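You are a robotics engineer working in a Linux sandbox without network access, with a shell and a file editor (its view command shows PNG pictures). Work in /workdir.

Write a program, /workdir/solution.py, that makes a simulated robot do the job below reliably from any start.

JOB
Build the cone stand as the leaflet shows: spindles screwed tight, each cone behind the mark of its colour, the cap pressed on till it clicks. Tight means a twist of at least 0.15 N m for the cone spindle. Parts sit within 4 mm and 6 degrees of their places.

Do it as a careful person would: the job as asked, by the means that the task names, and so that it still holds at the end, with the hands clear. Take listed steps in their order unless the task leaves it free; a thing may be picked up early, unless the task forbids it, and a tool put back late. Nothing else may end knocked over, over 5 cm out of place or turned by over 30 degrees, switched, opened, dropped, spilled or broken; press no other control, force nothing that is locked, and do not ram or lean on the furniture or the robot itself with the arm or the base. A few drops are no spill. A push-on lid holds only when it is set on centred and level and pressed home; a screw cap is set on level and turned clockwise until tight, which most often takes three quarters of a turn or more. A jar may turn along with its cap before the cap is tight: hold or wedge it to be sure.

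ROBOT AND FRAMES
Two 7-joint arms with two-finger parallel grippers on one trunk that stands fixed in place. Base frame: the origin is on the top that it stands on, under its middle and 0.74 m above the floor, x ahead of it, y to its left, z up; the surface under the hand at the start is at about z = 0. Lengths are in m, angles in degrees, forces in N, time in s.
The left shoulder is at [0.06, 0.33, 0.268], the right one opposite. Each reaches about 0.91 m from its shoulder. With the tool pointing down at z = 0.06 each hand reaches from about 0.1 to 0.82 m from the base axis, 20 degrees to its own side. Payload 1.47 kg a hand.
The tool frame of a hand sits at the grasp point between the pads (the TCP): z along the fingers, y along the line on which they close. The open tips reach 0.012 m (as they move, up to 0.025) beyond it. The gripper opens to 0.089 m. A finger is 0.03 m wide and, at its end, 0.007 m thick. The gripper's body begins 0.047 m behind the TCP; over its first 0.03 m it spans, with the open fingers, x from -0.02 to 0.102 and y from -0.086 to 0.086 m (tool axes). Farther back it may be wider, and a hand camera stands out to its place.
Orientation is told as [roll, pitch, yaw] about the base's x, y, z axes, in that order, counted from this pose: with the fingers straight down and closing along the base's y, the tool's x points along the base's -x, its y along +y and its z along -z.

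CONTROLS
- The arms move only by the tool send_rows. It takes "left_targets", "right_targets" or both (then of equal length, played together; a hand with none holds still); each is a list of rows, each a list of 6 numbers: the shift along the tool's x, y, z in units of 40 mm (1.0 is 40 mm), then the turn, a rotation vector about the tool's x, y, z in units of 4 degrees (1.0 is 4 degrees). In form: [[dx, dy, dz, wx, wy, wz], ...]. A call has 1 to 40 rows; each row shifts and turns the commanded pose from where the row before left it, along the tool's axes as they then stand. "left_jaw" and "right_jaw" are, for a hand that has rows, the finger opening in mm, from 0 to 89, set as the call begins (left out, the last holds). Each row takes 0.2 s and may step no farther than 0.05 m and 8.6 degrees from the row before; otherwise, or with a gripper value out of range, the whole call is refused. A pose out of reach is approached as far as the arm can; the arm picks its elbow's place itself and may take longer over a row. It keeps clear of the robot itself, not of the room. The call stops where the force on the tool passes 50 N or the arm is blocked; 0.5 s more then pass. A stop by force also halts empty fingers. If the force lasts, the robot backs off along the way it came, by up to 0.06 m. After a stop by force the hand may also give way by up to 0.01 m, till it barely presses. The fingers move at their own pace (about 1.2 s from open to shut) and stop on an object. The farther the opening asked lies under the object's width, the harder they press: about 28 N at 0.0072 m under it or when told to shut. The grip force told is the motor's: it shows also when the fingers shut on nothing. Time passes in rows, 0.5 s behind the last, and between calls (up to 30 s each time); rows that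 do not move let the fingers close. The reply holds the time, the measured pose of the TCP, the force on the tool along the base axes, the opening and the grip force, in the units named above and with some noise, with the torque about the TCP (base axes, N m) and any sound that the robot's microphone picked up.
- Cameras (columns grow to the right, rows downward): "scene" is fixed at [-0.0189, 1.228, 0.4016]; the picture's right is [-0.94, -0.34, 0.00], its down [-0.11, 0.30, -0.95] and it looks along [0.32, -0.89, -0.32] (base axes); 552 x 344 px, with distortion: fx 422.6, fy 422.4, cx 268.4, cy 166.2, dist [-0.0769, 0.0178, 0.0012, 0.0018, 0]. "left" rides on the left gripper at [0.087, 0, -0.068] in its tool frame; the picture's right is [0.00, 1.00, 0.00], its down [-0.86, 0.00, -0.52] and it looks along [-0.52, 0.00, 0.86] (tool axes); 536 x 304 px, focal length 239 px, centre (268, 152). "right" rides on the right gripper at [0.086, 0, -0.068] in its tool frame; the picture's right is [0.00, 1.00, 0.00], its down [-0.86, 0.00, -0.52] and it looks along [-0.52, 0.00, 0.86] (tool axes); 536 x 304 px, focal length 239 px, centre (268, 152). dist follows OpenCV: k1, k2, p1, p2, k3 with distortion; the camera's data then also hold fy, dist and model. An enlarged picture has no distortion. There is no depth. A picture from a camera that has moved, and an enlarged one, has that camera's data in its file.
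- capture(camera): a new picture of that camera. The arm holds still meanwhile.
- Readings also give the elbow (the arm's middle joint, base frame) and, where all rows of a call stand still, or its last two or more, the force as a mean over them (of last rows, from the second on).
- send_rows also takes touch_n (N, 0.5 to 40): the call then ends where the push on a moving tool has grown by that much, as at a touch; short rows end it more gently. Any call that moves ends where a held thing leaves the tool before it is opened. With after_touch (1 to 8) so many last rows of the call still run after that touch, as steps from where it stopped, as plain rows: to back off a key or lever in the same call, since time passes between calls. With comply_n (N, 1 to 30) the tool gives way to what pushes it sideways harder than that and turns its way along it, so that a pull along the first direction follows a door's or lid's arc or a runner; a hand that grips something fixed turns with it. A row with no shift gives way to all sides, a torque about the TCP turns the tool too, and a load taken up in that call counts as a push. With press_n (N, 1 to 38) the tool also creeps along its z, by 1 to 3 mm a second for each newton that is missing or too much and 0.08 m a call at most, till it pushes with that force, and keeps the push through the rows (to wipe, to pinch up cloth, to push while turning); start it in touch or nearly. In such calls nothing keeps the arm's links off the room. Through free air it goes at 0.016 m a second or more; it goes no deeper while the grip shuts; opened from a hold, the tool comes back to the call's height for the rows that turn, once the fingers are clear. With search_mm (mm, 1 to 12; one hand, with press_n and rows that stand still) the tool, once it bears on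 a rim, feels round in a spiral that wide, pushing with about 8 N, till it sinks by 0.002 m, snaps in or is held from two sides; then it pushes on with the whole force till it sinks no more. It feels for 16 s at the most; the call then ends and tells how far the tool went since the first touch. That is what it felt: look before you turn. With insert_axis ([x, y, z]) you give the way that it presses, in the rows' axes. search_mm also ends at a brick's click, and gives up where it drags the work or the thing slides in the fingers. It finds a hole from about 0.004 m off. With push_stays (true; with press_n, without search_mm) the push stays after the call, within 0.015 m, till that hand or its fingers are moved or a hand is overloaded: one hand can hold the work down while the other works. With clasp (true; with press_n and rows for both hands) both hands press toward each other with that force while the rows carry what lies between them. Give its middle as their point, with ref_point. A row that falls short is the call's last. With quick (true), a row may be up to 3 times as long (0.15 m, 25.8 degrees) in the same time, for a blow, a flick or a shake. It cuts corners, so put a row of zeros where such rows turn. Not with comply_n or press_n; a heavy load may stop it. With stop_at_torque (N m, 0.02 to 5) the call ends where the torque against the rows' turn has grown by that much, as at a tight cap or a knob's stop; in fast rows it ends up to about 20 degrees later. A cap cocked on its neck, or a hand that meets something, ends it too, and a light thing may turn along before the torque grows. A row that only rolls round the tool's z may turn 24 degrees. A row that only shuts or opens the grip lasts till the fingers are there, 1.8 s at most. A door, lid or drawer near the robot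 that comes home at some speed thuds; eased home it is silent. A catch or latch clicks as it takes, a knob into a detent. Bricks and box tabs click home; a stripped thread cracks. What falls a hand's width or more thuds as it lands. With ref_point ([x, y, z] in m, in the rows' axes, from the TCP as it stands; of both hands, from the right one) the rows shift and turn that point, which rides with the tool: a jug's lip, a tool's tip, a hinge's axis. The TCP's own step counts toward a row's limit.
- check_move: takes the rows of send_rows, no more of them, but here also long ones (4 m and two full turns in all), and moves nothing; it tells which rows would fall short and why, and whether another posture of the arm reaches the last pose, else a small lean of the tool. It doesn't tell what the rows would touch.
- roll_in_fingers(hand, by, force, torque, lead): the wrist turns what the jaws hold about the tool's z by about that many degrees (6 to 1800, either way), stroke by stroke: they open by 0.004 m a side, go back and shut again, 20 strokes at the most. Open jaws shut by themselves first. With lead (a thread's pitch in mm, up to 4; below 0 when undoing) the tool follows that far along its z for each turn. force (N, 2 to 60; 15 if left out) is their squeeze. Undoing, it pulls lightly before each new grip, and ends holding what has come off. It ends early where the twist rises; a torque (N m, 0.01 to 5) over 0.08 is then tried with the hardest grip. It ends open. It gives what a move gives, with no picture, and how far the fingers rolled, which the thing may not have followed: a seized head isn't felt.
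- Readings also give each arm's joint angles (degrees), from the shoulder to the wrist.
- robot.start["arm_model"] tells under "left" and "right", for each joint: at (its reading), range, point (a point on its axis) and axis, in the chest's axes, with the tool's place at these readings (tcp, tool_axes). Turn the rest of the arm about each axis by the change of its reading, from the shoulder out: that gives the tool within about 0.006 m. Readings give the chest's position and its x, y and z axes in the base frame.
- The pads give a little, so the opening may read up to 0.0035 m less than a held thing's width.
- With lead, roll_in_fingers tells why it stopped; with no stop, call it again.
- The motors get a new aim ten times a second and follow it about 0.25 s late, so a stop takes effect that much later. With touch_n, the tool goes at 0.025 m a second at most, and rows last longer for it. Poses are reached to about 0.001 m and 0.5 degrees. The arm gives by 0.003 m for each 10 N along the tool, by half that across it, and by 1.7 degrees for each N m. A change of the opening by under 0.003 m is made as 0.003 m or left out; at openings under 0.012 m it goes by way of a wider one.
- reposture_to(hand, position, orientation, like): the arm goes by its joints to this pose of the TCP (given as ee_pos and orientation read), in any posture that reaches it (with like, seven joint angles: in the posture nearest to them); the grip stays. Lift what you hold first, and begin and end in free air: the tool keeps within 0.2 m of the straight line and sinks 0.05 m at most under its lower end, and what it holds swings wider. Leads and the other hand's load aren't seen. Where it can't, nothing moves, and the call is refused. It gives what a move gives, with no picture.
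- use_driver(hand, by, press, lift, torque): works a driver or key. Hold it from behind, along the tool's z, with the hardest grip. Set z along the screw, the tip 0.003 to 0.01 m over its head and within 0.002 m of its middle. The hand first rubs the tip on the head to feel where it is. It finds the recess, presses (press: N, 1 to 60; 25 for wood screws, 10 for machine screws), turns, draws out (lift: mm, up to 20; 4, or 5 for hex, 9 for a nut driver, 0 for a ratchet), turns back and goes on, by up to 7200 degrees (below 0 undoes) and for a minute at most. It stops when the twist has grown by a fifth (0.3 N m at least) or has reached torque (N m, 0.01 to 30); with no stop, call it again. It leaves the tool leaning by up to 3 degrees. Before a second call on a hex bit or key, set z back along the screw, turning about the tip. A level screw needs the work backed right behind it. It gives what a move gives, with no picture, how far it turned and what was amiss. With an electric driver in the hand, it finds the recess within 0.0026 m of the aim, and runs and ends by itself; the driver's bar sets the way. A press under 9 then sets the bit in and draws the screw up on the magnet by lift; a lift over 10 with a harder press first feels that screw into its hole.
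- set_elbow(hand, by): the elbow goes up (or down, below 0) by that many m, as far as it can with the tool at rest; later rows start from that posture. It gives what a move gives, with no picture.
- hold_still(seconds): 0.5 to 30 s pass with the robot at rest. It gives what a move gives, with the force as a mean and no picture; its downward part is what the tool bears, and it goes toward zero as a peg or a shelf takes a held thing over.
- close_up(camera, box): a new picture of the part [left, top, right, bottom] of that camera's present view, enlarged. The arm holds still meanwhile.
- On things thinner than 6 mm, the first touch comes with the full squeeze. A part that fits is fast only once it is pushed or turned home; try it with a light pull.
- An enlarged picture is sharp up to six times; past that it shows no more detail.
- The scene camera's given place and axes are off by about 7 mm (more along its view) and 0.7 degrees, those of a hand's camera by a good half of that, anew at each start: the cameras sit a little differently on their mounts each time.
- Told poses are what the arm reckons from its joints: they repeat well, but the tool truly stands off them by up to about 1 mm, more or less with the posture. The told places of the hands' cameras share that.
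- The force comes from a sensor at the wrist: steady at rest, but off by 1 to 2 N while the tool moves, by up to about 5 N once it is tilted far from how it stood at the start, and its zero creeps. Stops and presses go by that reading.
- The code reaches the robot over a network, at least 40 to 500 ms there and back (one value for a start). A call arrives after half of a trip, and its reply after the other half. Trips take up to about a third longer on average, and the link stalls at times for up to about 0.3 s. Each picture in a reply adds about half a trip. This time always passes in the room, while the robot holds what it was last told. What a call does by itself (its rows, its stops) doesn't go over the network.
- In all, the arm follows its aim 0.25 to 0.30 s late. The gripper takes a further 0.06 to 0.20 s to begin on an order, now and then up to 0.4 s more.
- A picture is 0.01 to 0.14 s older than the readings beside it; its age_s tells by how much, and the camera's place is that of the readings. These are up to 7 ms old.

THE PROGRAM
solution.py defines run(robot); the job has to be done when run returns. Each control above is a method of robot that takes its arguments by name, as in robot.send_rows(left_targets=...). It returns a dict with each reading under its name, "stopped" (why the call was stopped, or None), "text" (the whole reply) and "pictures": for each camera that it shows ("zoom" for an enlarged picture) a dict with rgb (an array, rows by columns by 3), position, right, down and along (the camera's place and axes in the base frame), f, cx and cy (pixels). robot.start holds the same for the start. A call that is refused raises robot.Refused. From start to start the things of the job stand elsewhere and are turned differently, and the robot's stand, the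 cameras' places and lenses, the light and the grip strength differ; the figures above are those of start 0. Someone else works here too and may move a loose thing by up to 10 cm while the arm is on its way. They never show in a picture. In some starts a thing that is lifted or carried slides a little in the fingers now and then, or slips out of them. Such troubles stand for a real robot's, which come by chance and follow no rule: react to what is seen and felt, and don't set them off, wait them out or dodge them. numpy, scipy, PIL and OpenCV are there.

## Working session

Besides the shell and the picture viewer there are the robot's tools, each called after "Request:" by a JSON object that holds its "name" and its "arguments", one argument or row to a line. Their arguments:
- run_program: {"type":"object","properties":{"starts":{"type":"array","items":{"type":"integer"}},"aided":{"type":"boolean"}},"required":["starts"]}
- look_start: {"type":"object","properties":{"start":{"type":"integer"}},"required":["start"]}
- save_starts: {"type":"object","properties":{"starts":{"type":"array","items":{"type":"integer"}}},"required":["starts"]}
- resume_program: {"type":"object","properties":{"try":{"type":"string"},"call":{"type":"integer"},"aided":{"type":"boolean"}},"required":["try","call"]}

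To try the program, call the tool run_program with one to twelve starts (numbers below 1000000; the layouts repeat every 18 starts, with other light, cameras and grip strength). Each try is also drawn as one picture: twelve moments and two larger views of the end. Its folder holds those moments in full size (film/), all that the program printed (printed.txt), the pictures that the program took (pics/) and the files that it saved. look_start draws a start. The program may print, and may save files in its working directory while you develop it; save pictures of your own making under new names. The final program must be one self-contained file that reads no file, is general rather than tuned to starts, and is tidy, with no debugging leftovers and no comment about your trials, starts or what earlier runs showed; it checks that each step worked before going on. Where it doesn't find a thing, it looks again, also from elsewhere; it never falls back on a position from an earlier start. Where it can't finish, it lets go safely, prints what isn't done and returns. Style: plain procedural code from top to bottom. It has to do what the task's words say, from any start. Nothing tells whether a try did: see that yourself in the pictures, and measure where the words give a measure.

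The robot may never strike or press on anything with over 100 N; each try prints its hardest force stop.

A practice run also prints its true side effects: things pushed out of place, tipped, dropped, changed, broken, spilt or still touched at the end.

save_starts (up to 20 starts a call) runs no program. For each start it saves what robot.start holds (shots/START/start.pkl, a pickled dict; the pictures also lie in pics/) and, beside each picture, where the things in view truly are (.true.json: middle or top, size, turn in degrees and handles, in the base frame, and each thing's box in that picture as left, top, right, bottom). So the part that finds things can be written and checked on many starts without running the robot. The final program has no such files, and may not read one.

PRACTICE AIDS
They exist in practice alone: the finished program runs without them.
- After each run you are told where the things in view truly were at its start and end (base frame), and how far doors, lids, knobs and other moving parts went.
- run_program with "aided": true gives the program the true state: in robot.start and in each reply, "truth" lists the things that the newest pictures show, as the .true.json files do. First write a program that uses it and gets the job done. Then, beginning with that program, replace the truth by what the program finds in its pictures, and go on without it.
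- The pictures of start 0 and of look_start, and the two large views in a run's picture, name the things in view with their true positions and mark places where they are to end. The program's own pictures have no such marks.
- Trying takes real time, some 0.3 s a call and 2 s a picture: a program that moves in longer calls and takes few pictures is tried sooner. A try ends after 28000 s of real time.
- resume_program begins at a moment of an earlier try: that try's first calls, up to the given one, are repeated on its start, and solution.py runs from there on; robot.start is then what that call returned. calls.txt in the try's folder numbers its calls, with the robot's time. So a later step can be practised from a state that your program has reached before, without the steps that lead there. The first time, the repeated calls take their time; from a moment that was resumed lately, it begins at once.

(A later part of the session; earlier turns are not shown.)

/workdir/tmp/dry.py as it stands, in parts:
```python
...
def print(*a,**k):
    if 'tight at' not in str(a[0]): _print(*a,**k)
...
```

View /workdir/tmp/l5031.png

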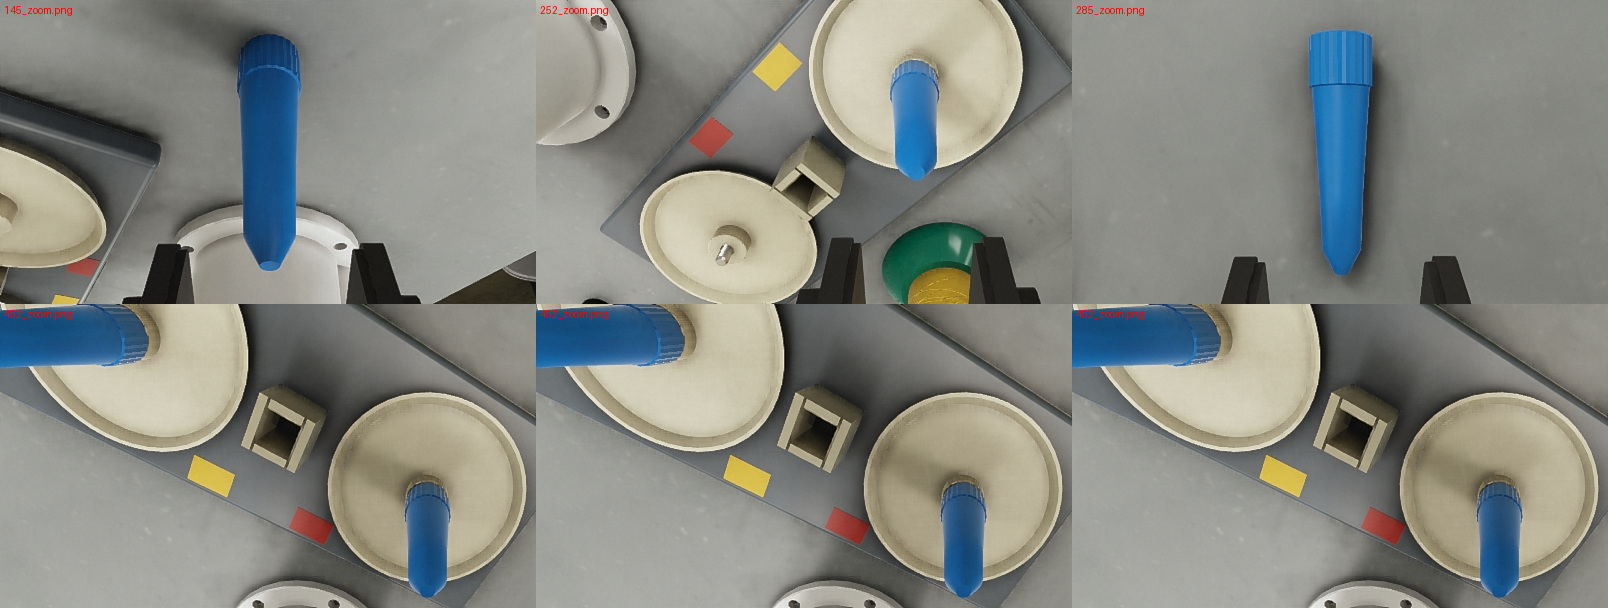

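```bash
cd /workdir; cmp solution.py tmp/solution_final_run037.py && cat > solution.py <<'E'
def run(robot):
    for camera in ("scene", "left"):
        for thing in robot.capture(camera=camera).get("truth", []):
            if "spindle" in str(thing):
                print(camera, thing)
E
echo written
```

```text
written
```

Request:
{"name": "resume_program", "arguments": {
  "try": "038_start5031",
  "call": 432,
  "aided": true
}}

```text
start 5031: the program ran to its end; ended at 735 s after 2 calls; force stops 0; side effects: none; picture: runs/039_start5031/film.png
truly, at the start (base frame, m): cone dish middle [0.208, 0.749, 0.007], turned -112.0 degrees; thread cone middle [0.359, 0.389, 0.084], turned 3.0 degrees; cone dish middle [0.409, 0.737, 0.007], turned -56.0 degrees; thread cone middle [0.418, 0.532, 0.084], turned -178.0 degrees; lower pole middle [0.385, 0.275, 0.087], turned -90.0 degrees; upper pole middle [0.385, 0.185, 0.094], turned -90.0 degrees; thread guide bar middle [0.14, 0.026, 0.008], turned 51.0 degrees; cone spindle middle [0.135, 0.183, 0.048], turned 31.0 degrees; cone spindle middle [0.277, 0.175, 0.01], turned 169.0 degrees; pole cap middle [0.198, 0.157, 0.009], turned 4.0 degrees; leaflet middle [0.604, 0.403, 0.133], turned -93.0 degrees; cone stand base middle [0.225, 0.4, 0.026], turned -90.0 degrees; base foam middle [0.29, -0.145, 0.012], turned 0.0 degrees
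truly, at the end (base frame, m): cone dish middle [0.223, 0.314, 0.025], turned 155.0 degrees; thread cone middle [0.359, 0.389, 0.084], turned 3.0 degrees; cone dish middle [0.225, 0.484, 0.025], turned -62.0 degrees; thread cone middle [0.418, 0.532, 0.084], turned -178.0 degrees; lower pole middle [0.385, 0.275, 0.087], turned -90.0 degrees; upper pole middle [0.385, 0.185, 0.094], turned -90.0 degrees; thread guide bar middle [0.14, 0.026, 0.008], turned 51.0 degrees; cone spindle middle [0.225, 0.483, 0.079], turned 130.0 degrees; cone spindle middle [0.223, 0.313, 0.079], turned -95.0 degrees; pole cap middle [0.198, 0.157, 0.009], turned 4.0 degrees; cone stand base middle [0.224, 0.398, 0.026], turned -91.0 degrees; leaflet middle [0.604, 0.403, 0.133], turned -93.0 degrees
scene {'name': 'cone spindle', 'centre': [0.225, 0.483, 0.079], 'size': [0.024, 0.024, 0.095], 'yaw': 130.0, 'tilt': 0, 'foot_top_z': [0.032, 0.127]}
scene {'name': 'cone spindle', 'centre': [0.223, 0.313, 0.079], 'size': [0.024, 0.024, 0.095], 'yaw': -95.0, 'tilt': 0, 'foot_top_z': [0.032, 0.127]}
left {'name': 'cone spindle', 'centre': [0.225, 0.483, 0.079], 'size': [0.024, 0.024, 0.095], 'yaw': 130.0, 'tilt': 0, 'foot_top_z': [0.032, 0.127]}
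left {'name': 'cone spindle', 'centre': [0.223, 0.313, 0.079], 'size': [0.024, 0.024, 0.095], 'yaw': -95.0, 'tilt': 0, 'foot_top_z': [0.032, 0.127]}
```

```bash
cd /workdir && cp tmp/solution_final_run037.py solution.py && cmp solution.py runs/038_start5031/solution.py && echo restored && wc -l solution.py
```

```text
restored
2425 solution.py
```

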